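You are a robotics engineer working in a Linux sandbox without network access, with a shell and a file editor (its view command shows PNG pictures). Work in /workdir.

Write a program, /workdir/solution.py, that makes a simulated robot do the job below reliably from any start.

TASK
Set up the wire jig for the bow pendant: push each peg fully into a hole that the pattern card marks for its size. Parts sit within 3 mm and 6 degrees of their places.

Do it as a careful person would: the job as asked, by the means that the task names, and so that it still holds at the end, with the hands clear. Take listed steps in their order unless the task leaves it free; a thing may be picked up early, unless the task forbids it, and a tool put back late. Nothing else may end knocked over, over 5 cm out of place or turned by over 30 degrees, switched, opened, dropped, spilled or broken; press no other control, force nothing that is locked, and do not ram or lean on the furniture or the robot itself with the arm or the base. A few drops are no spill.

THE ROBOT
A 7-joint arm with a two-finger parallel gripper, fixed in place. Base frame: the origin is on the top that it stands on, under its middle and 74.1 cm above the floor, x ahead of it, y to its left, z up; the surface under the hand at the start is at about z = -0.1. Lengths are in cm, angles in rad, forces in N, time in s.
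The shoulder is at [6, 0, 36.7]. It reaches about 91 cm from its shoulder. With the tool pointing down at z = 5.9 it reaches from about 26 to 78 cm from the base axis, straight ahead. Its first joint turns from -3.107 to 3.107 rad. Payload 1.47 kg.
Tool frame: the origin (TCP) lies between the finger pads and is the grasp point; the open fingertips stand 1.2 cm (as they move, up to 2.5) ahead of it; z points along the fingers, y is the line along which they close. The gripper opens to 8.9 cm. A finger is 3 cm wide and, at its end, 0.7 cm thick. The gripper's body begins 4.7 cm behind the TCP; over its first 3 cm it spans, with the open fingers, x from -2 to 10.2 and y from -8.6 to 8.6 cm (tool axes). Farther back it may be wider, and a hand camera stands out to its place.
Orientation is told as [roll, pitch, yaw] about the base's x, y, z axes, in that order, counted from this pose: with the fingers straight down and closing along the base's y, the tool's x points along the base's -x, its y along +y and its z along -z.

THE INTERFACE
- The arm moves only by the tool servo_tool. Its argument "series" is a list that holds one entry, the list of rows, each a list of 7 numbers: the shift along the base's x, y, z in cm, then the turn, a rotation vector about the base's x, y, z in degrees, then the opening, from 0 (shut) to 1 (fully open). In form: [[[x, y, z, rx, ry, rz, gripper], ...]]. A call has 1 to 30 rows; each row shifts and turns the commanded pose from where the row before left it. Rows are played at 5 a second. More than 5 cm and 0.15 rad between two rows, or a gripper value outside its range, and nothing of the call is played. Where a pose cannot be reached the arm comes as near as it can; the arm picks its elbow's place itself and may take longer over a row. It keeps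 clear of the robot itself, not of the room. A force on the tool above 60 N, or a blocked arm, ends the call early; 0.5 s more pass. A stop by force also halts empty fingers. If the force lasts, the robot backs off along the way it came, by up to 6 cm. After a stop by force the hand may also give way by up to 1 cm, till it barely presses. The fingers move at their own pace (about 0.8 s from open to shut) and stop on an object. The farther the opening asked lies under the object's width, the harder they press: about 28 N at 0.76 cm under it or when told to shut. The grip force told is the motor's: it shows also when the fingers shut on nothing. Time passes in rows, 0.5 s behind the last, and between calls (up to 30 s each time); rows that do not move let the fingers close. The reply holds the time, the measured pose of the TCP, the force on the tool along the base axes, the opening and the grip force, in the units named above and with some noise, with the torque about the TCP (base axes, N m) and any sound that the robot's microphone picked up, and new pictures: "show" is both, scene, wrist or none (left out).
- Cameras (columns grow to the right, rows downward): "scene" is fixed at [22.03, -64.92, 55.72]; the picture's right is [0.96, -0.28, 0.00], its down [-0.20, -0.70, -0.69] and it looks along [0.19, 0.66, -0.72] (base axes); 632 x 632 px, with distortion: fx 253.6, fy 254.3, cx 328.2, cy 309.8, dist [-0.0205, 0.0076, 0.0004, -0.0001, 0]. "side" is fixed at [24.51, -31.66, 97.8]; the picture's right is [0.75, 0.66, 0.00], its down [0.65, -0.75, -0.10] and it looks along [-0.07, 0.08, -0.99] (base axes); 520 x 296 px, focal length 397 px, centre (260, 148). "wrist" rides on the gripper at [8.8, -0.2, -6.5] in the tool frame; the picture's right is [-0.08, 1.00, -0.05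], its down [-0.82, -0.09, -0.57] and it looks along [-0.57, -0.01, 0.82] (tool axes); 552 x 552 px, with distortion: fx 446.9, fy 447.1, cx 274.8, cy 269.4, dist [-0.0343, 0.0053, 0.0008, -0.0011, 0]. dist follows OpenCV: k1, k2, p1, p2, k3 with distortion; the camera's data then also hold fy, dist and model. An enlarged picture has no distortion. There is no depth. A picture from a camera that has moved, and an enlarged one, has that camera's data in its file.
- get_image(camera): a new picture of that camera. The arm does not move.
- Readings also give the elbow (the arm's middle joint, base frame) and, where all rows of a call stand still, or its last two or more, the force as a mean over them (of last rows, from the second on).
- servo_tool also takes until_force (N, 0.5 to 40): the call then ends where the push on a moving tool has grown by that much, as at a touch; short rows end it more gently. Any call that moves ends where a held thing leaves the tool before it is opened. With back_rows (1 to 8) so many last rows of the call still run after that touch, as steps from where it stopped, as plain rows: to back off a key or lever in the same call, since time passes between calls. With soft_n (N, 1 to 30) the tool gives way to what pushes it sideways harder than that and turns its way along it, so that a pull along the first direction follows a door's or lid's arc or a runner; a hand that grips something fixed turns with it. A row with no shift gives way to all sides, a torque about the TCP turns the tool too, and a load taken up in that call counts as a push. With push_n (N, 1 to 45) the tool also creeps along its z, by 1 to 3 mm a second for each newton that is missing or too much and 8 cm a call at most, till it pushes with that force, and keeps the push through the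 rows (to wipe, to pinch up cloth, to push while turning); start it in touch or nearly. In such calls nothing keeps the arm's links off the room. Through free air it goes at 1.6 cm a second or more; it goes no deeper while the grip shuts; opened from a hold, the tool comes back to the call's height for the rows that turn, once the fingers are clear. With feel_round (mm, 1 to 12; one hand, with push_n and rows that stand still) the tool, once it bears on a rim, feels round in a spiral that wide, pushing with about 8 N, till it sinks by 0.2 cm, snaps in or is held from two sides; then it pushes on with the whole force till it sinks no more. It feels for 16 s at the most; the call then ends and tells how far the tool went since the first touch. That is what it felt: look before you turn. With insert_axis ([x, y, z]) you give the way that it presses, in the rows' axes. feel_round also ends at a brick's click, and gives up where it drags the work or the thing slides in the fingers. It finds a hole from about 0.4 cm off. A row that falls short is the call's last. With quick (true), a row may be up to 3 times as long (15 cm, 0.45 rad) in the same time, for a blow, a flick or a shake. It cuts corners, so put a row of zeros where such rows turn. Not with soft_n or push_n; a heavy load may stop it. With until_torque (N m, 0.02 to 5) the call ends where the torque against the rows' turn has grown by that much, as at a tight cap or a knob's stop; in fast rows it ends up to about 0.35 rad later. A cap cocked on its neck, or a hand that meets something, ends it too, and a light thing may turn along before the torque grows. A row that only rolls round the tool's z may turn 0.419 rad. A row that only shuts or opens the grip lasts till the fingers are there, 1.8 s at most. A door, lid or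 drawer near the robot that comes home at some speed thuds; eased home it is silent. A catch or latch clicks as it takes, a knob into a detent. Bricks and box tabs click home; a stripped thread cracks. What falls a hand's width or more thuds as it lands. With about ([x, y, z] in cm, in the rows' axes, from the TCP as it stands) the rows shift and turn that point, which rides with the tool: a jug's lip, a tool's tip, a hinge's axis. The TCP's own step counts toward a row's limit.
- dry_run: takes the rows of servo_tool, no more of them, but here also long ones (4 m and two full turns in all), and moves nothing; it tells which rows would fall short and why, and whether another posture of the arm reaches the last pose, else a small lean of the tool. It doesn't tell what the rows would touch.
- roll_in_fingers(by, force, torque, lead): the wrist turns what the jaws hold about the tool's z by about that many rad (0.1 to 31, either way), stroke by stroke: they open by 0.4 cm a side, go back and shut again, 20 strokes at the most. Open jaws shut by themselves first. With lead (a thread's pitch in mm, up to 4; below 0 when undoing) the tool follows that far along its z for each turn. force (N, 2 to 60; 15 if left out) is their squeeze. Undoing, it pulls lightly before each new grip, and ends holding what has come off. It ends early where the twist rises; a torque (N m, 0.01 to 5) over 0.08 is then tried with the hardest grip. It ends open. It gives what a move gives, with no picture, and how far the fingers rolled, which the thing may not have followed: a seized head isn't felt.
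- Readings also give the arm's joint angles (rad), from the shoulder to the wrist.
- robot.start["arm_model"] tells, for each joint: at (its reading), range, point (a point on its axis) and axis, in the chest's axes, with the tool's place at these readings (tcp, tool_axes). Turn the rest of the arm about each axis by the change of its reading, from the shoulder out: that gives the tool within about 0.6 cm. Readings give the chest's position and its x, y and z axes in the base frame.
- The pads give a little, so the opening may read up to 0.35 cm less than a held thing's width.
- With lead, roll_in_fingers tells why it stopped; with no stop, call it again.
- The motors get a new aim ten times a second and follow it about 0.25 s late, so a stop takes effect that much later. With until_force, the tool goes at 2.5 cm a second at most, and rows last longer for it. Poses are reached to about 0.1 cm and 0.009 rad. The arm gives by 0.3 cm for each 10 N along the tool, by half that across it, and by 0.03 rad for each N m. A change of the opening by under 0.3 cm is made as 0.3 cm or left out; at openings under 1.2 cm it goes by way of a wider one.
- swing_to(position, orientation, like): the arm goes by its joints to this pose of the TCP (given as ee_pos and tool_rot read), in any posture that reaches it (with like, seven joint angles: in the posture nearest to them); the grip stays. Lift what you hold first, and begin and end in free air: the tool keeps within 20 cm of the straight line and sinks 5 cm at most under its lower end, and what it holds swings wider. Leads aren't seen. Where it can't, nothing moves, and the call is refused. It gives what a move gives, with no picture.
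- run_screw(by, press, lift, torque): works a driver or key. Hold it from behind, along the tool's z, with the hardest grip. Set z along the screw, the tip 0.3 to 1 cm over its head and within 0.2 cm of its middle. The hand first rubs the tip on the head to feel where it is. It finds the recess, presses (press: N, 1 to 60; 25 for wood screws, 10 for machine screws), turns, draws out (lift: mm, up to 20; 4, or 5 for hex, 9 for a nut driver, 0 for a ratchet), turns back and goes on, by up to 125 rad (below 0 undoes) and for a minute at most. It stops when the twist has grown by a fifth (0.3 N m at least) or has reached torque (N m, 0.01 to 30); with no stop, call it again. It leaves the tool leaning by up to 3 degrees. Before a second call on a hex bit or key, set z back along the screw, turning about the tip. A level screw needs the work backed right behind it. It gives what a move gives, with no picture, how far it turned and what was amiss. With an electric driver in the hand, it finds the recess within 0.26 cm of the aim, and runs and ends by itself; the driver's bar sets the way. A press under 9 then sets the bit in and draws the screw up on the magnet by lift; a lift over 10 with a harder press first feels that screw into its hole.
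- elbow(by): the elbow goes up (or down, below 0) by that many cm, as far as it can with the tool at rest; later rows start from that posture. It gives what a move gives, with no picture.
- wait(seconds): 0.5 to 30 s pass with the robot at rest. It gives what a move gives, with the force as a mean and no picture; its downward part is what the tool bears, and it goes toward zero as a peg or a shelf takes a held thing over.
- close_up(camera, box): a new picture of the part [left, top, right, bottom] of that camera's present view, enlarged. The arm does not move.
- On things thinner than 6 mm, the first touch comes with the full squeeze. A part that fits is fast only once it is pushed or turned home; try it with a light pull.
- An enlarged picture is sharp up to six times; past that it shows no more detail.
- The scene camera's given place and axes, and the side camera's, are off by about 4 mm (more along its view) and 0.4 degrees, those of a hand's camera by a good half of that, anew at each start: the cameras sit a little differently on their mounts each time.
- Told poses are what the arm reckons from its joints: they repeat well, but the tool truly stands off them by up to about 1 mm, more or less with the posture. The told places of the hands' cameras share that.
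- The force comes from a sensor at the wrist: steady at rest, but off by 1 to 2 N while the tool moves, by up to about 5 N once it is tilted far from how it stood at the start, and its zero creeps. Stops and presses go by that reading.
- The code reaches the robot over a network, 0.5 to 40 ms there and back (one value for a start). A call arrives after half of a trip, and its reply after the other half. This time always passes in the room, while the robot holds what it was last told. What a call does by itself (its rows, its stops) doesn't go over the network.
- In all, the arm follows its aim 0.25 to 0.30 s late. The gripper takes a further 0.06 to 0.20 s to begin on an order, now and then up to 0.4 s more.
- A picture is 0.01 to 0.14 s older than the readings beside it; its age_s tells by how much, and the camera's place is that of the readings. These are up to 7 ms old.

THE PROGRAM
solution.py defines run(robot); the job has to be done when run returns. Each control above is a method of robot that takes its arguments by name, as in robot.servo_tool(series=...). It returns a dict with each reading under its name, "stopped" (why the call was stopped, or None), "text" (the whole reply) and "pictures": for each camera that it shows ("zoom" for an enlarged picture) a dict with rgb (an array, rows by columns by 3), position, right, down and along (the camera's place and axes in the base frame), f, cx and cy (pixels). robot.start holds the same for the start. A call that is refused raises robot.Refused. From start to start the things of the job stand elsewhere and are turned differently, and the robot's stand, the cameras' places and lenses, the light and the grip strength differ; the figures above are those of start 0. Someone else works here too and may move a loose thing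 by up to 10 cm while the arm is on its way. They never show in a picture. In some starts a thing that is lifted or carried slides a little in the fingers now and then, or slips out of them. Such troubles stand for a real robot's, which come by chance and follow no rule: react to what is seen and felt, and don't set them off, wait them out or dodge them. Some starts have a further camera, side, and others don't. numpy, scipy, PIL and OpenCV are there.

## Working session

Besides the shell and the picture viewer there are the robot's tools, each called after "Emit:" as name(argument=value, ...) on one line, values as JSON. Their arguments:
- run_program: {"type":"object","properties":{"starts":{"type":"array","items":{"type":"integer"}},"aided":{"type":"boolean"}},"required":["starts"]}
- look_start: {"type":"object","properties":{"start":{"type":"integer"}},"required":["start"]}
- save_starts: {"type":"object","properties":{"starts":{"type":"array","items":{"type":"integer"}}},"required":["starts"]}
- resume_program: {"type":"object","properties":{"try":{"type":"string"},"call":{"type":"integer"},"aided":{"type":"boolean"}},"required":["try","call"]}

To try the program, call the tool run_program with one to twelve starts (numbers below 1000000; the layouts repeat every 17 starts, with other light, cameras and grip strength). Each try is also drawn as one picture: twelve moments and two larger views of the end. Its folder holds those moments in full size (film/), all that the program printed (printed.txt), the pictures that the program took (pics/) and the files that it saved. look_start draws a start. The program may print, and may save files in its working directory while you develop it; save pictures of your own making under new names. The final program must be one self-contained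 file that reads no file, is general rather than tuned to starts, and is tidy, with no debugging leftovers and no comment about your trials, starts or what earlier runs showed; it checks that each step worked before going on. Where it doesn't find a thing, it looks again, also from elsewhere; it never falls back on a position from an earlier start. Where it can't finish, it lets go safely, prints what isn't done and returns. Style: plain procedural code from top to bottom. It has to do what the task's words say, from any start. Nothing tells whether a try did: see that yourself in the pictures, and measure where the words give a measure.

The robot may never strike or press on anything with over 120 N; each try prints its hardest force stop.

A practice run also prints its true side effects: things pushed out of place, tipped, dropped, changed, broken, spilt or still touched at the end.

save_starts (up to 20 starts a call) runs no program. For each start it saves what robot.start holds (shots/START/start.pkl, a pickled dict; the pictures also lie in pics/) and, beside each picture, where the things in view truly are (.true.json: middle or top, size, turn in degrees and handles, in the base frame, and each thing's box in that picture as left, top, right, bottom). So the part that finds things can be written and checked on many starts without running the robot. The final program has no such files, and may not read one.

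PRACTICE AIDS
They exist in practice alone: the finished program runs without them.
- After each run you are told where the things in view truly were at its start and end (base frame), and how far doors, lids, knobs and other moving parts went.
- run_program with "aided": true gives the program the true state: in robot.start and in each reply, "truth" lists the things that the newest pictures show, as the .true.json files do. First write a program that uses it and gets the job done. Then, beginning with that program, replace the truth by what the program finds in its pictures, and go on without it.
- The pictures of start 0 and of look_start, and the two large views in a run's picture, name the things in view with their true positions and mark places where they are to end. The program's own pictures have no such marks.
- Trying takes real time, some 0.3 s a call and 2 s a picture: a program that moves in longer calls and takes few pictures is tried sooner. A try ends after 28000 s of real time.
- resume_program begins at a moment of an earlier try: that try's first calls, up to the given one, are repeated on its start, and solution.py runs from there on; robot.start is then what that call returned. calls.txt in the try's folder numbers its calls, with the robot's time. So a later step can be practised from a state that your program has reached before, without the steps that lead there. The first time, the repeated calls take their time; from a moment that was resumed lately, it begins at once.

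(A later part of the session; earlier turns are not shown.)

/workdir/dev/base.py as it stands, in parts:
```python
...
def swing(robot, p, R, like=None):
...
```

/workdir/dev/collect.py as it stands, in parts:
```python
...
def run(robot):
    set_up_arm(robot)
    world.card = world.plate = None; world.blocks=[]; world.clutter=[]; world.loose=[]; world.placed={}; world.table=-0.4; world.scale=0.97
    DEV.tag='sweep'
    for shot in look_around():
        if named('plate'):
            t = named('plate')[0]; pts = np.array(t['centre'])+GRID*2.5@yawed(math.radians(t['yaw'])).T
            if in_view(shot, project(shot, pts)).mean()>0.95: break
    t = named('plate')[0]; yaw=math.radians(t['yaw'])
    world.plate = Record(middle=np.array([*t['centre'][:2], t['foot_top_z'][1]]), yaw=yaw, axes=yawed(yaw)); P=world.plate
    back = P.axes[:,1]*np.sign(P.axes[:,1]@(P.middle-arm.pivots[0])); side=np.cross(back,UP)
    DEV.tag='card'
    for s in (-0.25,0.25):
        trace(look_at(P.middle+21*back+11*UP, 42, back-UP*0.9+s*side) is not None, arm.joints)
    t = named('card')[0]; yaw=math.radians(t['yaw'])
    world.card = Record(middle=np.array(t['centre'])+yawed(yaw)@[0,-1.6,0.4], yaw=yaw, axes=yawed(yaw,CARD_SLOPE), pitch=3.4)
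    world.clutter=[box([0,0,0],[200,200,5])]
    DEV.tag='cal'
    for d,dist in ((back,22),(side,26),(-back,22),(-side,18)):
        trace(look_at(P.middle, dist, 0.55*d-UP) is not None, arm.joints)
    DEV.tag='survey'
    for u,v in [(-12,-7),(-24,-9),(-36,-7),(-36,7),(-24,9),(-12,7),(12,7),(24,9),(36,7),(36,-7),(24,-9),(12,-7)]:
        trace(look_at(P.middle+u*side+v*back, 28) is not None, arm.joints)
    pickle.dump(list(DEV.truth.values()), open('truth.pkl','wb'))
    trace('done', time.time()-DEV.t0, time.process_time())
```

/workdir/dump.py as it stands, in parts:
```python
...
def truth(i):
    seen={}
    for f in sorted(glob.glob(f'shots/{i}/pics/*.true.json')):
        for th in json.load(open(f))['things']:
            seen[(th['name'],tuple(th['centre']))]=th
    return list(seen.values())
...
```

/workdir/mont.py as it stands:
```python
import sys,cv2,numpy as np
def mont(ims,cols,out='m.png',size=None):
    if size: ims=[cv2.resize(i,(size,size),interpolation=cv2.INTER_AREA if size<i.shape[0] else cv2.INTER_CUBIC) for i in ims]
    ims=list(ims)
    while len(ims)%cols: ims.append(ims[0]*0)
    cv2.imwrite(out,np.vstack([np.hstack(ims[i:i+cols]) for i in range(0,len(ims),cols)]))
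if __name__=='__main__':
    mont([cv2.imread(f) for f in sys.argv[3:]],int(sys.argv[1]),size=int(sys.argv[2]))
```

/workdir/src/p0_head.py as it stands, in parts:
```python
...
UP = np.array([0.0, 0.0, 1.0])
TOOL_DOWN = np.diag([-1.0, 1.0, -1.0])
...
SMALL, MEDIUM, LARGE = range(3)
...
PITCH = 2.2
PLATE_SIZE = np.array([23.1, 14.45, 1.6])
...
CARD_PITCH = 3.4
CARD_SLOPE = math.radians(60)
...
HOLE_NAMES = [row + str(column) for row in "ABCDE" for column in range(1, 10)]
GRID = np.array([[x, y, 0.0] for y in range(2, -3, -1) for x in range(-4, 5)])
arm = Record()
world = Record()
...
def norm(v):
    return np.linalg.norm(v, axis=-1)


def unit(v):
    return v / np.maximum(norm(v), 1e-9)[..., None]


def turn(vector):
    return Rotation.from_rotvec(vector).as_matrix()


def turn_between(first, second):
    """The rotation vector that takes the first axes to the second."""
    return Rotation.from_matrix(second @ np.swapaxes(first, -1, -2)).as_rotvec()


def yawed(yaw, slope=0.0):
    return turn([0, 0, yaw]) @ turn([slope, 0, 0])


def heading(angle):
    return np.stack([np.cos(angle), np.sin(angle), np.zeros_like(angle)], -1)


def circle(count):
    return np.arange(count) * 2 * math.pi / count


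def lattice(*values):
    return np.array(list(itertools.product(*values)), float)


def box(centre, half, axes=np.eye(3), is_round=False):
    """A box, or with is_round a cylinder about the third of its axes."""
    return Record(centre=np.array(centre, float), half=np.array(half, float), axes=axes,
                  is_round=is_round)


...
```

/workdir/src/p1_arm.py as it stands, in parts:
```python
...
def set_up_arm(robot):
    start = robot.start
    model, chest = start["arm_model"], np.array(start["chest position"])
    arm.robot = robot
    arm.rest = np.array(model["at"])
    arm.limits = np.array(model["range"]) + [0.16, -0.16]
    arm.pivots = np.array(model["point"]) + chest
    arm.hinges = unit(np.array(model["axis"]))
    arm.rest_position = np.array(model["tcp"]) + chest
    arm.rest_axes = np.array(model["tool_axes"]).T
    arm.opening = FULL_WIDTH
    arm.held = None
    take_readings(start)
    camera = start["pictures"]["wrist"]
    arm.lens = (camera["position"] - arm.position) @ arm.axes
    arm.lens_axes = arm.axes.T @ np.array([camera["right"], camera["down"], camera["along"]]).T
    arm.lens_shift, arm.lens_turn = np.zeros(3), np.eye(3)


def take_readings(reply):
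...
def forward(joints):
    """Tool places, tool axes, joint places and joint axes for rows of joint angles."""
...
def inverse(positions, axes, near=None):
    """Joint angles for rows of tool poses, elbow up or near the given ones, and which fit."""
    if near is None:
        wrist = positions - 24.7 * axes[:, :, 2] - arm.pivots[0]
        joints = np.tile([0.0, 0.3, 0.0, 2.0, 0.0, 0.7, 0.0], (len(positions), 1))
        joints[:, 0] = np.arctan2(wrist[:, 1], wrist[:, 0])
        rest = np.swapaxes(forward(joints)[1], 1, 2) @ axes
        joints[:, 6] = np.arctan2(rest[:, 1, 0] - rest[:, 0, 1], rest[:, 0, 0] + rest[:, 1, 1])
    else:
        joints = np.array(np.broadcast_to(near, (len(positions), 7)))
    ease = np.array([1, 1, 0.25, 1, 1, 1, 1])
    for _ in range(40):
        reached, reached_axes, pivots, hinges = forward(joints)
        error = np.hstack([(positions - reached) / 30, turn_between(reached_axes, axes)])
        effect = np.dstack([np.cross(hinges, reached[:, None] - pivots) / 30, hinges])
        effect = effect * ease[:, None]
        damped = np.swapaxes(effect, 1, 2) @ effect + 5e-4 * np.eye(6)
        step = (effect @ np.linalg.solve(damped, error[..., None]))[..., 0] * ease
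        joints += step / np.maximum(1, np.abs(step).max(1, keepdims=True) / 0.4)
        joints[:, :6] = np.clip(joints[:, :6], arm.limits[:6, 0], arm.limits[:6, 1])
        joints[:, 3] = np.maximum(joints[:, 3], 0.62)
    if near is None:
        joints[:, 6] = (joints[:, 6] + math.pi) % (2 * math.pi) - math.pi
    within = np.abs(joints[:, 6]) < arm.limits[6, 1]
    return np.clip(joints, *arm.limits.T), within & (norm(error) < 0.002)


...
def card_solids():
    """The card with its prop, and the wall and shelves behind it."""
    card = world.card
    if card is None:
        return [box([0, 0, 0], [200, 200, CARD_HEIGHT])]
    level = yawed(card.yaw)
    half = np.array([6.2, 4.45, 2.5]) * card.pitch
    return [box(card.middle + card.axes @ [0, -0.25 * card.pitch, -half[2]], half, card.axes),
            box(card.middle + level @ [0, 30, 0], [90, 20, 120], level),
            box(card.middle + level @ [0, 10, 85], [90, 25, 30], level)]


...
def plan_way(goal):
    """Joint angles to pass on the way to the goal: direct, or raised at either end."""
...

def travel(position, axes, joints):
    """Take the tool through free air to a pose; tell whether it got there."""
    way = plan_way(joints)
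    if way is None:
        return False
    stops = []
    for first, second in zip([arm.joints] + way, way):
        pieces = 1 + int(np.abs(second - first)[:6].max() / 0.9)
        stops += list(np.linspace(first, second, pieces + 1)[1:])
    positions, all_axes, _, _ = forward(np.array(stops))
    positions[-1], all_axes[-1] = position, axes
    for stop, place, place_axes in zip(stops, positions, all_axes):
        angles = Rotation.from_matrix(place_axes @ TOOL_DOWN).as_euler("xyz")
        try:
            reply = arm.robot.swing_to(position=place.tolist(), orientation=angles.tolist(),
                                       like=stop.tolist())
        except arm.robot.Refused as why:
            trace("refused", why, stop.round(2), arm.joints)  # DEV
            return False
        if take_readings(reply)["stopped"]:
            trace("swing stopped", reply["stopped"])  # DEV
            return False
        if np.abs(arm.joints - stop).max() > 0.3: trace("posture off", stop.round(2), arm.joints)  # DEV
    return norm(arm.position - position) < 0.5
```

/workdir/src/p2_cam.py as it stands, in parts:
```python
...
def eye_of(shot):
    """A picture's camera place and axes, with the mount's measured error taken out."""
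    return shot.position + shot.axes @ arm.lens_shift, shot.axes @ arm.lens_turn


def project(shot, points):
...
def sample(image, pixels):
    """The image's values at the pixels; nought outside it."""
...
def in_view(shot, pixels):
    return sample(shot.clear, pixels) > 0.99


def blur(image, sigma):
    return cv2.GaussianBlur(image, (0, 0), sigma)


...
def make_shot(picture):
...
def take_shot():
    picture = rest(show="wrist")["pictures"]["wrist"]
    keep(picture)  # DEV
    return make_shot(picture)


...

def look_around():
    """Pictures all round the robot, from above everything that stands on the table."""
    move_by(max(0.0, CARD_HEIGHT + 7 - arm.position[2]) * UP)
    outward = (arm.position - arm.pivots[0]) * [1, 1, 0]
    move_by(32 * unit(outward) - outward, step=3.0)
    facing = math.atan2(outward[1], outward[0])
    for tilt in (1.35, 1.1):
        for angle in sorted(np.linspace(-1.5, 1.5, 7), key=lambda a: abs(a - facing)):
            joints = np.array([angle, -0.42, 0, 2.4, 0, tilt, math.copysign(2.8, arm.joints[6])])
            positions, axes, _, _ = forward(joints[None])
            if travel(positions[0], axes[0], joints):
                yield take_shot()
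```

```bash
cd /workdir; head -8 runs/006_start8/calls.txt; head -6 runs/006_start11/calls.txt; ls runs/006_start8/film runs/006_start11/film | tr '\n' ' '; python3 mont.py 4 400 $(ls runs/006_start8/film/* | head -4) $(ls runs/006_start11/film/* | head -4); python3 -c "
import pickle
for i in list(range(36))+[52]:
    s=pickle.load(open(f'shots/{i}/start.pkl','rb'))
    if abs(s['joint angles'][2])>0.7: print(i,s['ee_pos'],s['joint angles'])
print([round(pickle.load(open(f'shots/{i}/start.pkl','rb'))['ee_pos'][2]) for i in range(36)])
"
```

```text
1 0.8 s servo_tool
2 2.0 s servo_tool
3 3.7 s swing_to
4 5.3 s swing_to
5 6.1 s servo_tool
6 7.6 s swing_to
7 9.2 s swing_to
8 9.9 s servo_tool
1 1.8 s servo_tool
2 3.5 s servo_tool
3 9.6 s swing_to
4 12.1 s swing_to
5 14.7 s swing_to
6 15.6 s swing_to
runs/006_start11/film: 00_0s.png 01_10s.png 02_15s.png 03_22s.png 04_28s.png 05_33s.png 06_43s.png 07_49s.png 08_54s.png 09_60s.png 10_65s.png 11_65s.png  runs/006_start8/film: 00_0s.png 01_5s.png 02_12s.png 03_18s.png 04_23s.png 05_29s.png 06_35s.png 07_41s.png 08_46s.png 09_52s.png 10_58s.png 11_63s.png 5 [45.16, 10.01, 34.4] [1.667, -0.73, -1.138, 2.185, -0.667, 1.368, -2.332]
8 [45.48, 4.93, 34.22] [1.499, -0.721, -1.11, 2.213, -0.649, 1.353, -2.466]
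9 [44.19, 13.73, 30.83] [1.651, -0.541, -1.157, 2.271, -0.543, 1.168, -2.356]
11 [51.67, 13.61, 23.98] [-0.89, 0.377, 1.253, 2.131, -0.45, 0.935, -2.524]
17 [46.16, -3.04, 26.44] [1.401, -0.744, -1.318, 2.328, -0.789, 1.18, -2.604]
21 [46.2, -3.99, 29.23] [1.457, 1.033, -1.899, 2.253, 0.958, 1.461, 2.285]
25 [46.13, 3.5, 29.39] [1.473, -0.641, -1.22, 2.295, -0.651, 1.187, -2.527]
26 [44.54, 12.61, 32.65] [1.653, -0.606, -1.141, 2.231, -0.578, 1.25, -2.347]
27 [48.65, 1.12, 29.67] [-1.564, 0.731, 1.819, 2.199, -0.747, 1.26, -2.531]
28 [46.15, -3.57, 32.05] [1.459, 1.038, -1.96, 2.203, 0.923, 1.536, 2.3]
34 [44.41, -13.09, 31.43] [-1.857, -0.894, 1.211, 2.222, 0.833, 1.408, 2.138]
52 [46.17, 3.3, 26.04] [1.51, -0.621, -1.312, 2.347, -0.688, 1.089, -2.525]
[28, 31, 34, 33, 27, 34, 34, 29, 34, 31, 25, 24, 32, 29, 28, 28, 30, 26, 34, 31, 29, 29, 31, 27, 28, 29, 33, 30, 32, 31, 28, 24, 28, 24, 31, 30]
```

View /workdir/m.png

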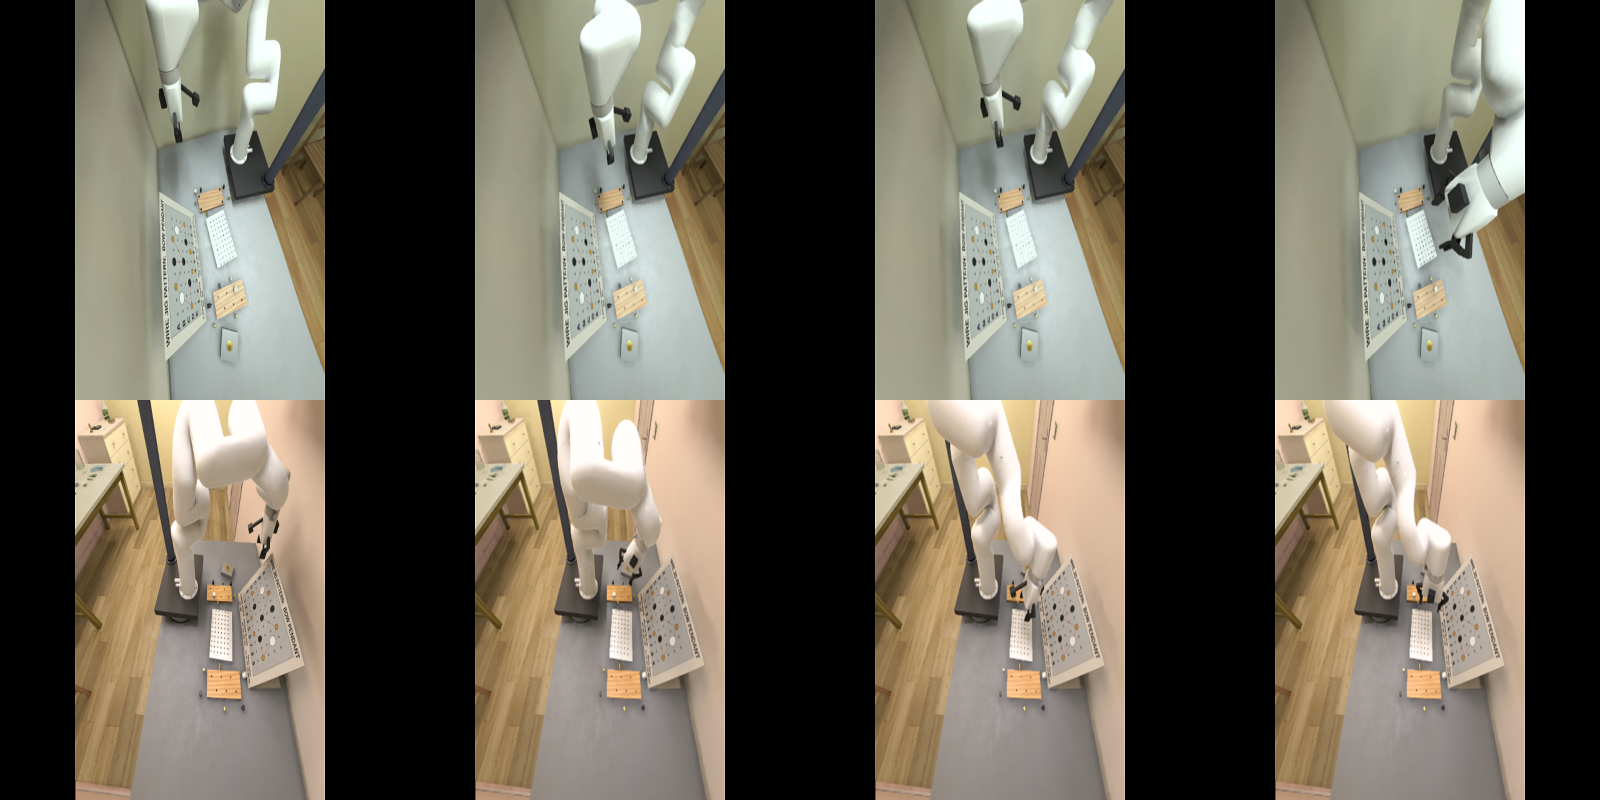

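```bash
cd /workdir; cat > dev/off.py <<'E'
import sys,glob,os,pickle,time,json
sys.path.insert(0,'/workdir')
from mont import mont
src=''.join(open(f).read() for f in sorted(glob.glob('/workdir/src/p*.py')))
open('/tmp/all.py','w').write(src)
exec(compile(src,'/tmp/all.py','exec'),globals())
np.set_printoptions(precision=2, suppress=True, linewidth=170)
DEV=Record(v=False,tag='')
def trace(*a):
    if DEV.v: print(*a)
def keep(p): pass
def load(f,state=True):
    d=pickle.load(open(f,'rb')); p=d['picture']; p['rgb']=cv2.imdecode(p['rgb'],1)
    cal=(getattr(arm,'lens_shift',np.zeros(3)),getattr(arm,'lens_turn',np.eye(3)))
    vars(arm).update(d['arm'])
    if state: vars(world).update(d['world'])
    else: arm.lens_shift,arm.lens_turn=cal
    s=make_shot(p); s.rgb=p['rgb']; s.tag=d['tag']; s.file=f; return s
def blank():
    world.card = world.plate = None; world.blocks=[]; world.clutter=[]; world.loose=[]; world.placed={}; world.table=-0.4; world.scale=0.97
    arm.lens_shift,arm.lens_turn=np.zeros(3),np.eye(3)
def bgr(s): return s.rgb[:,:,::-1].copy()
def dots(im,px,col,r=1,k=1):
    for p in px.reshape(-1,2):
        if np.abs(p).max()<5000: cv2.circle(im,(int(round((p[0]+.5)*k-.5)),int(round((p[1]+.5)*k-.5))),r,col,-1)
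E
cat > t.py <<'E'
from dev.off import *
for i in list(range(36))+[52]:
    s=pickle.load(open(f'shots/{i}/start.pkl','rb'))
    set_up_arm(Record(start=s))
    if abs(arm.joints[2])<0.7 and arm.position[2]>25: continue
    o=arm.position-arm.pivots[0]
    goal=np.array([math.atan2(o[1],o[0]),-0.4,0,2.2,0,1.34,arm.joints[6]])
    p,R,P,_=forward(np.linspace(arm.joints,goal,7))
    print(i,'z',p[:,2].round(),'r',norm((p-arm.pivots[0])[:,:2]).round(),'elb',norm((P[:,3]-arm.pivots[0])[:,:2]).round())
c=pickle.load(open(f'shots/8/start.pkl','rb'))['pictures']['scene']
for uv in [(167,187),(335,163)]:
    x,y=np.array(uv)*632/500; d=(x-c['cx'])/c['f']*c['right']+(y-c['cy'])/c['f']*c['down']+c['along']; print(c['position']-d*c['position'][2]/d[2])
E
python3 t.py
```

```text
5 z [34. 39. 41. 43. 43. 43. 41.] r [40. 39. 38. 37. 36. 36. 36.] elb [19. 16. 14. 12. 10.  8.  7.]
8 z [34. 38. 41. 43. 43. 42. 41.] r [40. 39. 38. 37. 36. 36. 36.] elb [18. 16. 14. 12. 10.  8.  7.]
9 z [31. 34. 37. 39. 41. 41. 41.] r [41. 40. 39. 38. 37. 37. 36.] elb [14. 13. 11. 10.  9.  7.  7.]
11 z [24. 23. 25. 28. 33. 37. 41.] r [48. 45. 44. 42. 40. 39. 36.] elb [13. 11.  8.  5.  2.  3.  7.]
17 z [26. 32. 37. 40. 41. 42. 41.] r [40. 40. 39. 38. 37. 36. 36.] elb [20. 17. 15. 13. 11.  8.  7.]
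21 z [29. 21. 18. 20. 25. 32. 41.] r [40. 36. 33. 32. 34. 36. 36.] elb [25. 22. 18. 13.  7.  2.  7.]
25 z [29. 34. 37. 40. 41. 41. 41.] r [40. 40. 39. 38. 37. 36. 36.] elb [17. 15. 13. 11.  9.  8.  7.]
26 z [33. 36. 39. 41. 42. 42. 41.] r [41. 40. 39. 38. 37. 36. 36.] elb [16. 14. 12. 11.  9.  8.  7.]
27 z [30. 23. 21. 23. 28. 34. 41.] r [43. 39. 37. 36. 37. 37. 36.] elb [19. 16. 13.  9.  5.  2.  7.]
28 z [32. 23. 20. 21. 25. 32. 41.] r [40. 36. 33. 32. 34. 36. 36.] elb [25. 21. 17. 13.  7.  2.  7.]
31 z [24. 26. 29. 32. 35. 38. 41.] r [32. 33. 34. 35. 36. 36. 36.] elb [6. 6. 6. 6. 6. 6. 7.]
33 z [24. 27. 30. 32. 35. 38. 41.] r [39. 39. 39. 39. 38. 37. 36.] elb [2. 2. 2. 3. 4. 5. 7.]
34 z [31. 37. 41. 44. 44. 43. 41.] r [41. 39. 38. 36. 36. 36. 36.] elb [22. 20. 17. 15. 12.  9.  7.]
52 z [26. 31. 35. 38. 40. 41. 41.] r [40. 40. 39. 38. 37. 37. 36.] elb [17. 15. 13. 11.  9.  8.  7.]
[ 69.38 -20.03   0.  ]
[ -7.05 -23.79   0.  ]
```

```bash
cd /workdir; cat > t.py <<'E'
from dev.off import *
for i in list(range(36))+[52]:
    s=pickle.load(open(f'shots/{i}/start.pkl','rb'))
    set_up_arm(Record(start=s))
    if arm.joints[1]<0.1: continue
    o=arm.position-arm.pivots[0]
    goal=np.array([math.atan2(o[1],o[0])-arm.joints[2],0,arm.joints[2],1.95,0,1.25,arm.joints[6]])
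    p,R,P,_=forward(np.linspace(arm.joints,goal,7))
    print(i,'z',p[:,2].round(),'r',norm((p-arm.pivots[0])[:,:2]).round(),'y',p[:,1].round())
E
python3 t.py
python3 - <<'E'
import re
s=open('/workdir/src/p1_arm.py').read()
s=s.replace("""        joints[:, 3] = np.maximum(joints[:, 3], 0.62)
""","")
s=s.replace("""    arm.pivots = np""","""    arm.limits[1, 0] = -0.6  # the elbow stays over the stand, as a wall may be close behind
    arm.limits[3, 0] = 0.62  # and is never quite straight
    arm.pivots = np""")
a=s.index("def travel(")
s=s[:a]+'''def swing(goal, position=None, axes=None):
    """Go by the joints to a posture, ending on the exact pose if one is given."""
    pieces = 1 + int(np.abs(goal - arm.joints)[:6].max() / 0.9)
    stops = np.linspace(arm.joints, goal, pieces + 1)[1:]
    positions, all_axes, _, _ = forward(stops)
    if position is not None:
        positions[-1], all_axes[-1] = position, axes
    for stop, place, place_axes in zip(stops, positions, all_axes):
        angles = Rotation.from_matrix(place_axes @ TOOL_DOWN).as_euler("xyz")
        try:
            reply = arm.robot.swing_to(position=place.tolist(), orientation=angles.tolist(),
                                       like=stop.tolist())
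        except arm.robot.Refused:
            trace("REFUSED", sys.exc_info()[1], stop.round(2), arm.joints)  # DEV
            return False
        if take_readings(reply)["stopped"]:
            trace("SWING STOPPED", reply["stopped"])  # DEV
            return False
        if np.abs(arm.joints - stop).max() > 0.3: trace("posture off", stop.round(2), arm.joints)  # DEV
    return norm(arm.position - positions[-1]) < 0.5


def travel(position, axes, joints):
    """Take the tool through free air to a pose; tell whether it got there."""
    way = plan_way(joints)
    return way is not None and all(map(swing, way[:-1])) and swing(joints, position, axes)

'''
s=s.replace('''    """The card with its prop, and the wall and shelves behind it."""''','''    """The card with its prop, the wall and shelves behind it, and walls to either side."""''')
s=s.replace('''    return [box(card.middle + card.axes @ [0, -0.25''','''    robot_at = (arm.pivots[0] - world.plate.middle) @ level[:, 0]
    sides = [box(world.plate.middle + side * (max(52, side * robot_at + 19) + 20) * level[:, 0],
                 [20, 90, 120], level) for side in (-1, 1)]
    return [box(card.middle + card.axes @ [0, -0.25''').replace("[90, 25, 30], level)]","[90, 25, 30], level)] + sides")
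open('/workdir/src/p1_arm.py','w').write(s)
s=open('/workdir/src/p2_cam.py').read()
a=s.index("def look_around(")
s=s[:a]+'''def look_around():
    """Pictures all round the hand, from above everything that stands on the table."""
    outward = arm.position - arm.pivots[0]
    facing = math.atan2(outward[1], outward[0])
    if arm.joints[1] > 0.1:
        swing(np.array([facing - arm.joints[2], 0, arm.joints[2], 1.95, 0, 1.25, arm.joints[6]]))
    for angle in (facing, facing - math.copysign(0.6, facing)):
        side = math.copysign(1, arm.joints[6])
        for roll in (2.8, 2.1, 1.4, -2.8, -2.1, -1.4, -0.7, 0.0, 0.7):
            if swing(np.array([angle, -0.42, 0, 2.35, 0, 1.21, side * roll])):
                yield take_shot()

'''
open('/workdir/src/p2_cam.py','w').write(s)
E
cat > src/p3_grid.py <<'E'

# ---------------------------------------------------------------- the plate and the card

def flat_points(middle, axes, half, step):
    """A raster of points on the plane through middle that the first two axes span."""
    x, y = np.meshgrid(*(np.arange(-h, h + step / 2, step) for h in half))
    return middle + x[..., None] * axes[:, 0] + y[..., None] * axes[:, 1]


def peaks(values, reach, least):
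    """Rows and columns of the local maxima of at least that height, highest first."""
    tops = cv2.dilate(values, np.ones((2 * reach + 1, 2 * reach + 1), np.uint8))
    rows, columns = np.nonzero((values == tops) & (values > least))
    order = np.argsort(-values[rows, columns])
    return rows[order], columns[order]


def dark_spots(shot, middle, axes, half, pitch):
    """Small dark spots on a plane, in pitches along its axes."""
    points = flat_points(middle, axes, half, pitch / 16)
    pixels = project(shot, points)
    grey = blur(sample(shot.grey * shot.clear, pixels), 1.1)
    ring = np.min([np.roll(grey, np.round(5 * way[:2]).astype(int), (0, 1))
                   for way in heading(circle(12))], 0)
    depth = blur(np.maximum(ring - grey, 0), 1.2) * in_view(shot, pixels)
    return ((points[peaks(depth, 5, 0.04)] - middle) @ axes)[:400, :2] / pitch


def warp(homography, points):
    return cv2.perspectiveTransform(points[..., :2].reshape(-1, 1, 2).astype(float),
                                    homography).reshape(points.shape[:-1] + (2,))


def grow_lattice(spots, seed):
    """The square lattice through one spot: its homography, its spots and their cells."""
    offsets = spots - spots[seed]
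    near = offsets[np.abs(norm(offsets) - 1) < 0.25]
    pairs = [(a, b) for a in near for b in near if np.linalg.det(unit(np.array([a, b]))) > 0.96]
    if len(near) < 3 or not pairs:
        return None
    homography = np.vstack([np.column_stack([*pairs[0], spots[seed]]), [0, 0, 1]])
    for reach in (1.5, 2.5, 4.5, 9.5, 9.5):
        places = warp(np.linalg.inv(homography), spots)
        cells = np.round(places)
        members = (norm(places - cells) < 0.13) & (np.abs(cells).max(1) < reach)
        if members.sum() < min(4 * reach, 18):
            return None
        homography = cv2.findHomography(cells[members], spots[members])[0]
        if homography is None or np.linalg.cond(homography) > 1e7:
            return None
    return homography, members, cells[members]


def find_grid(shot, middle, axes, half, pitch):
    """Pixels of the 9 by 5 dots of a framed grid that lies near the given plane, or None."""
    def to_pixels(homography, cells):
        return project(shot, middle + pitch * warp(homography, cells) @ axes[:, :2].T)

    def darkness(homography, cells):
        around = cells[:, None, :2] + lattice(*[np.linspace(-0.2, 0.2, 7)] * 2)
        pixels = to_pixels(homography, around)
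        seen = in_view(shot, pixels).all(1)
        return np.median(sample(shot.grey, pixels).std(1)[seen]) if seen.sum() > 3 else 0.04

    across = np.linspace(-0.14, 0.14, 5)
    frame = np.array([[(x, side * (3.27 + d)) for d in across] for side in (-1, 1) for x in range(-4, 5)]
                     + [[(side * (5.23 + d), y / 2) for d in across] for side in (-1, 1)
                        for y in range(-4, 5)])
    labels = np.array([(x, -2.9) for x in range(-4, 5)] + [(-4.87, y) for y in range(-2, 3)])
    spots = dark_spots(shot, middle, axes, half, pitch)
    used, best, best_score = np.zeros(len(spots), bool), None, 1.25
    for seed in range(len(spots)):
        grown = None if used[seed] else grow_lattice(spots, seed)
        if grown is None:
            continue
        homography, members, cells = grown
        used |= members
        for quarter, x, y in lattice((0, 1), range(-5, 6), range(-5, 6)):
            window = yawed(quarter * math.pi / 2)
            window[:2, 2] = x, y
            inside = (np.abs((cells - (x, y)) @ window[:2, :2]) < (4.5, 2.5)).all(1).sum()
            if inside >= 18:
                pixels = to_pixels(homography @ window, frame)
                edged = (np.ptp(sample(shot.grey, pixels), axis=1) > 0.1) & in_view(shot, pixels).all(1)
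                score = inside / len(GRID) + edged.mean()
                if score > best_score and edged.reshape(4, -1).mean(1).min() > 0.2:
                    best, best_score = homography @ window, score
    if best is None:
        return None
    if darkness(best, -labels) > darkness(best, labels):
        best = best @ yawed(math.pi)
    return to_pixels(best, GRID)


def grid_record(numbers, slope=0.0):
    x, y, z, yaw, pitch = numbers
    grid = Record(middle=np.array([x, y, z]), yaw=yaw, pitch=pitch, slope=slope,
                  axes=yawed(yaw, slope))
    grid.holes = grid.middle + pitch * GRID @ grid.axes.T
    return grid


def fit_grid(guess, sightings, free):
    """Fit the free ones of x, y, z, yaw and pitch to rows of (shot, which dots, pixels)."""
    numbers = np.array([*guess.middle, guess.yaw, guess.pitch])

    def misses(values):
        numbers[free] = values
        holes = grid_record(numbers, guess.slope).holes
        return np.concatenate([(project(shot, holes[which]) - pixels).ravel()
                               for shot, which, pixels in sightings])

    numbers[free] = least_squares(misses, numbers[free], loss="soft_l1", f_scale=0.5).x
    return grid_record(numbers, guess.slope)


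def sight_dots(shot, grid):
    """The exact middles of those dots that show about where the grid has them."""
    offsets = flat_points(np.zeros(3), grid.axes, (0.3, 0.3), 0.025).reshape(-1, 3)
    inner, ring = offsets[norm(offsets) < 0.24], offsets[np.abs(norm(offsets) - 0.28) < 0.02]
    places = grid.holes.copy()
    for _ in range(4):
        ring_pixels = project(shot, places[:, None] + grid.pitch * ring)
        around = sample(shot.grey, ring_pixels)
        grey = sample(shot.grey, project(shot, places[:, None] + grid.pitch * inner))
        dark = np.median(around, axis=1)[:, None] - grey
        full = np.clip(0.5 * np.percentile(dark, 80, axis=1), 0.08, 0.4)[:, None]
        weight = np.clip(1.5 * dark / full - 0.5, 0, 1)
        places += grid.pitch * (weight @ inner) / (weight.sum(1)[:, None] + 1)
    good = (in_view(shot, ring_pixels).all(1) & (around.std(1) < 0.07)
            & (np.abs(weight.mean(1) - 0.45) < 0.3) & (norm(places - grid.holes) < 0.25 * grid.pitch))
    return shot, good, project(shot, places[good])


def find_plate(shot):
    """The plate anywhere in the picture, or None. Its height and pitch are kept once known."""
    known = world.plate
    height, pitch = (1.2, 0.97 * PITCH) if known is None else (known.middle[2], known.pitch)
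    eye, axes = eye_of(shot)
    reach = (eye[2] - height) / max(-axes[2, 2], 0.6)
    middle = np.r_[(eye + reach * axes[:, 2])[:2], height]
    pixels = find_grid(shot, middle, np.eye(3), (reach, reach), pitch)
    if pixels is None:
        return None
    free = [0, 1, 2, 3] if known is None else [0, 1, 3]
    plate = min((fit_grid(grid_record([*middle, yaw, pitch]), [(shot, slice(None), pixels)], [0, 1, 3])
                 for yaw in circle(3)), key=lambda p: norm(project(shot, p.holes) - pixels).sum())
    plate = fit_grid(plate, [(shot, slice(None), pixels)], free)
    sighting = sight_dots(shot, plate)
    if sighting[1].sum() < 12 or abs(plate.middle[2] - height) > 5:
        return None
    return fit_grid(plate, [sighting], free)


def calibrate(shots):
    """From views of the plate from all sides: its exact place and size, and the camera's mount."""
    for _ in range(2):
        sightings = []
        for shot in shots:
            plate = find_plate(shot) or world.plate
            sightings += [s for s in [sight_dots(shot, plate)] if s[1].sum() >= 12]
        if len(sightings) < 4:
            return False

        def misses(values):
            arm.lens_shift, arm.lens_turn = values[5:8], turn(values[8:])
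            world.plate = grid_record(values[:5])
            return np.concatenate([(project(shot, world.plate.holes[which]) - pixels).ravel()
                                   for shot, which, pixels in sightings]
                                  + [values[5:8] / 0.3, values[8:] / 0.005])

        guess = np.r_[world.plate.middle, world.plate.yaw, world.plate.pitch, np.zeros(6)]
        left = misses(least_squares(misses, guess, loss="soft_l1", x_scale="jac").x)
    world.scale = world.plate.pitch / PITCH
    world.table = world.plate.middle[2] - PLATE_SIZE[2] * world.scale
    trace("calibrated", len(sightings), round(np.median(np.abs(left)), 2), arm.lens_shift, np.degrees(turn_between(np.eye(3), arm.lens_turn)), world.plate.middle, round(world.scale, 3), round(world.table, 2))  # DEV
    return np.median(np.abs(left)) < 1.0


def find_card(shot, guess):
    pixels = find_grid(shot, guess.middle, guess.axes, (40, 24), CARD_PITCH)
    if pixels is None:
        return None
    card = fit_grid(guess, [(shot, slice(None), pixels)], [0, 1, 2, 3])
    return card if np.median(norm(project(shot, card.holes) - pixels)) < 3 else None


def read_pattern(shot, card):
    """The size marked for each hole: gold is small, black is medium and white is large."""
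    def colour_at(radius):
        ring = radius * card.pitch * heading(circle(24)) @ card.axes.T
        return np.median(sample(shot.colour, project(shot, card.holes[:, None] + ring)), axis=1)

    if not in_view(shot, project(shot, card.holes)).all():
        return {}
    paper = colour_at(0.62)
    mark = colour_at(0.2) - paper
    outline = np.min([colour_at(r).mean(1) for r in (0.46, 0.48, 0.5, 0.52)], 0) - paper.mean(1)
    pattern = {}
    for hole, (red, green, blue) in enumerate(mark):
        if red - blue > 0.35:
            pattern[hole] = SMALL
        elif green < -0.4:
            pattern[hole] = MEDIUM
        elif green - outline[hole] > 0.1:
            pattern[hole] = LARGE
    return pattern

E
cat > t.py <<'E'
from dev.off import *
DEV.v=True
for d in sorted(glob.glob('runs/00[56]_*')):
    blank(); T=pickle.load(open(d+'/truth.pkl','rb')); tp=[t for t in T if 'plate' in t['name']][0]; tc=[t for t in T if 'card' in t['name']][0]
    S=[load(f,False) for f in sorted(glob.glob(d+'/k/*.pkl'))]
    out='';t0=time.time()
    for s in S:
        world.plate=None; p=find_plate(s)
        ok= p is not None and norm(p.middle[:2]-tp['centre'][:2])<2.5 and abs((math.degrees(p.yaw)-tp['yaw']+180)%360-180)<3
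        pts=np.array(tp['centre'])+GRID*2.3@yawed(math.radians(tp['yaw'])).T
        out+=('+' if ok else 'X' if p is not None else '-' if in_view(s,project(s,pts)).all() else '.'); s.p=p
    print(d,out,round(time.time()-t0,1))
    world.plate=[s.p for s in S if s.p][0]
    calibrate([s for s in S if s.tag=='cal' or (s.p and s.tag=='sweep')]); print('    truth',tp['centre'][:2],tp['foot_top_z'],round(tp['size'][0]/23.1,3))
    P=world.plate; back = P.axes[:,1]*np.sign(P.axes[:,1]@(P.middle-arm.pivots[0]))
    for s in S:
        if s.tag=='card':
            c=find_card(s,grid_record([*(P.middle+22*back+12*UP),math.atan2(-back[0],back[1]),3.4],CARD_SLOPE))
            if c is None: print('   no card'); continue
            pat=read_pattern(s,c); print('    ',(c.middle-tc['centre'])@yawed(c.yaw),round(math.degrees(c.yaw)-tc['yaw'],1),' '.join(HOLE_NAMES[h]+'sml'[z] for h,z in pat.items()).replace('A3s A5m A7s B2l B8l C5m D1s D3m D7m D9s E4s E6s','ok'),end='')
    print()
E
python3 t.py
```

```text
7 z [29. 30. 31. 32. 33. 34. 35.] r [52. 51. 50. 49. 48. 47. 46.] y [-52. -51. -50. -49. -48. -47. -46.]
11 z [24. 26. 28. 30. 32. 34. 35.] r [48. 48. 47. 47. 47. 46. 46.] y [14. 13. 12. 12. 12. 13. 13.]
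21 z [29. 31. 32. 34. 35. 35. 35.] r [40. 40. 40. 41. 42. 44. 46.] y [-4. -3. -3. -3. -3. -4. -5.]
27 z [30. 31. 32. 33. 34. 35. 35.] r [43. 43. 43. 43. 44. 45. 46.] y [ 1.  0. -0. -0.  0.  1.  1.]
28 z [32. 34. 35. 36. 36. 36. 35.] r [40. 40. 40. 41. 42. 44. 46.] y [-4. -3. -3. -3. -3. -4. -4.]
29 z [31. 32. 33. 33. 34. 35. 35.] r [51. 50. 49. 49. 48. 47. 46.] y [-48. -47. -46. -46. -45. -44. -43.]
runs/005_start1 ..+..+X+X+.....+....+ 0.9
calibrated 5 0.57 [ 0.41 -0.74  0.41] [-0.11 -0.64 -0.17] [54.56 20.56 -0.73] 1.035 -2.39
    truth [54.6, 20.5] [-0.7, 0.9] 1.009
     [-0.08 -1.23 -0.17] 0.3 ok     [ 0.1  -1.43 -0.1 ] 0.4 ok
runs/006_start0 +..+++X+....X...... 0.7
calibrated 5 1.73 [ -2.65   7.14 -12.91] [0.06 7.5  1.55] [ 30.96 -13.    15.58] 0.987 14.0
    truth [29.6, -13.7] [-0.1, 1.5] 0.97
   no card
     [-3.94 -4.03 13.73] -1.0 A3s A5m A7s B2l B8l C5m D1s D3m D7m E4s E6s
runs/006_start10 +..++++X....X+....+ 0.8
calibrated 5 0.75 [ 0.42 -0.89  0.04] [-0.62 -0.49 -0.49] [ 31.51 -27.29  -0.51] 0.966 -2.06
    truth [31.5, -27.3] [-0.7, 0.8] 0.944
     [-3.06 -1.55  0.36] 0.1 A4s A6m A8s B3l B9l C6m D2s D4m D8m E5s E7s     [ 0.32 -1.82  0.6 ] 0.1 ok
runs/006_start11 +++++........... 0.5
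calibrated 4 2.13 [-1.59  1.86 -4.23] [-2.    3.44  0.28] [ 29.72 -14.02   5.88] 0.968 4.33
    truth [29.3, -14.2] [-0.4, 1.1] 0.965

runs/006_start12 +..+++X............ 0.6
calibrated 5 2.1 [ 0.61 -0.46 -0.22] [-0.3  -0.46 -0.1 ] [ 27.95 -28.67   0.05] 1.054 -1.63
    truth [27.9, -28.7] [-0.4, 1.2] 1.009
     [ 0.04 -2.12  0.78] 1.0 ok     [-0.1  -2.25  0.97] 0.8 ok
runs/006_start2 +..+++X.....XX....X 0.9
calibrated 5 0.7 [ 0.53 -0.54  0.12] [-0.67 -0.46 -0.36] [ 27.94 -21.63   0.81] 1.012 -0.81
    truth [27.9, -21.8] [-0.1, 1.5] 0.996
     [-0.   -1.71  0.8 ] 0.7 ok     [-0.   -1.7   0.78] 0.7 ok
runs/006_start3 +..+++XX.....+..... 0.7
calibrated 5 1.06 [ 0.5  -1.46  0.9 ] [-1.28 -0.97  0.28] [ 31.52 -14.83  -1.59] 1.025 -3.23
    truth [31.5, -14.8] [-0.7, 0.9] 0.983
     [ 0.39 -1.41 -0.51] -0.6 ok     [ 0.5  -1.56 -0.12] 0.3 ok
runs/006_start4 X.+..+++XX.....+....X 1.0
calibrated 6 1.04 [-0.01 -3.94  2.32] [-2.74 -0.33  0.25] [ 24.71 -30.    -3.44] 0.98 -5.01
    truth [24.8, -30.0] [-0.1, 1.4] 0.935
     [-3.43 -0.89 -2.4 ] -1.4 A4s A6m A8s B1m B3l B9l C6m D2s D4m D8m E5s E7s     [ 0.23 -0.78 -2.39] -0.9 
runs/006_start5 .+.+....+..+++X+.....X....X 1.2
calibrated 7 0.29 [ 0.11 -0.06  0.35] [-0.08  0.11 -0.27] [48.54 30.51  0.66] 0.928 -0.82
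    truth [48.6, 30.5] [-0.6, 0.9] 0.926
     [-0.11 -1.83  0.72] 0.1 ok     [-0.11 -1.8   0.67] -0.0 ok
runs/006_start6 ..+..+++X+....+X....+ 0.9
calibrated 5 0.77 [ 0.8  -6.58  2.67] [-1.57 -0.26 -0.01] [52.99 21.87 -8.55] 1.123 -10.35
    truth [53.1, 21.9] [-0.4, 1.1] 0.957
     [ 0.1  -2.21 -5.44] -1.5 ok     [-0.12 -2.25 -5.35] -720.8 ok
runs/006_start7 ++..+++X.....X+....+ 0.9
calibrated 6 0.72 [ 0.34 -0.99  0.65] [-0.91 -0.12 -0.01] [ 31.49 -35.74  -0.39] 0.926 -1.87
    truth [31.4, -35.6] [-0.9, 0.5] 0.922
     [-0.   -1.25  0.32] -0.6 ok     [ 0.15 -1.52  0.39] -0.4 ok
runs/006_start8 ..+..X++X+....+X....X 0.9
    truth [25.6, 34.1] [-0.7, 0.8] 0.939
   no card
   no card

runs/006_start9 +..+++X.....X+....+ 0.8
calibrated 5 0.99 [ 0.51 -3.58  2.13] [-2.27 -0.59  0.65] [31.01 24.57 -3.11] 0.965 -4.66
    truth [31.2, 24.6] [-0.2, 1.3] 0.922
     [-0.02 -1.04 -2.26] -1.4 ok     [ 0.2  -1.06 -2.12] -0.7 ok
```

```bash
cd /workdir; cat > t2.py <<'E'
from dev.off import *
ims=[]
for d,n in [('006_start0',7),('006_start0',6),('006_start0',12),('006_start4',0),('006_start4',9),('006_start8',6)]:
    blank(); s=load(f'runs/{d}/k/{n if d!="006_start0" and n==0 else n-1:03d}.pkl',False); p=find_plate(s); im=bgr(s)
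    if p:
        print(p.middle,math.degrees(p.yaw)); dots(im,project(s,p.holes),(0,0,255),2); dots(im,sight_dots(s,p)[2],(0,255,0),1); dots(im,project(s,p.holes[:1]),(255,0,0),4)
    im[s.clear==0]//=2; ims.append(im)
mont(ims,3,size=480)
E
python3 t2.py
```

```text
[30.12 -7.15  1.09] 268.85847633364097
[ 29.59 -13.3    1.13] 268.89761794548633
[ 29.   -26.19  -0.11] 1.9961296698330262
[ 24.55 -25.25   0.57] 271.9439062315361
[24.18 33.48  0.18] -258.49699892134373
```

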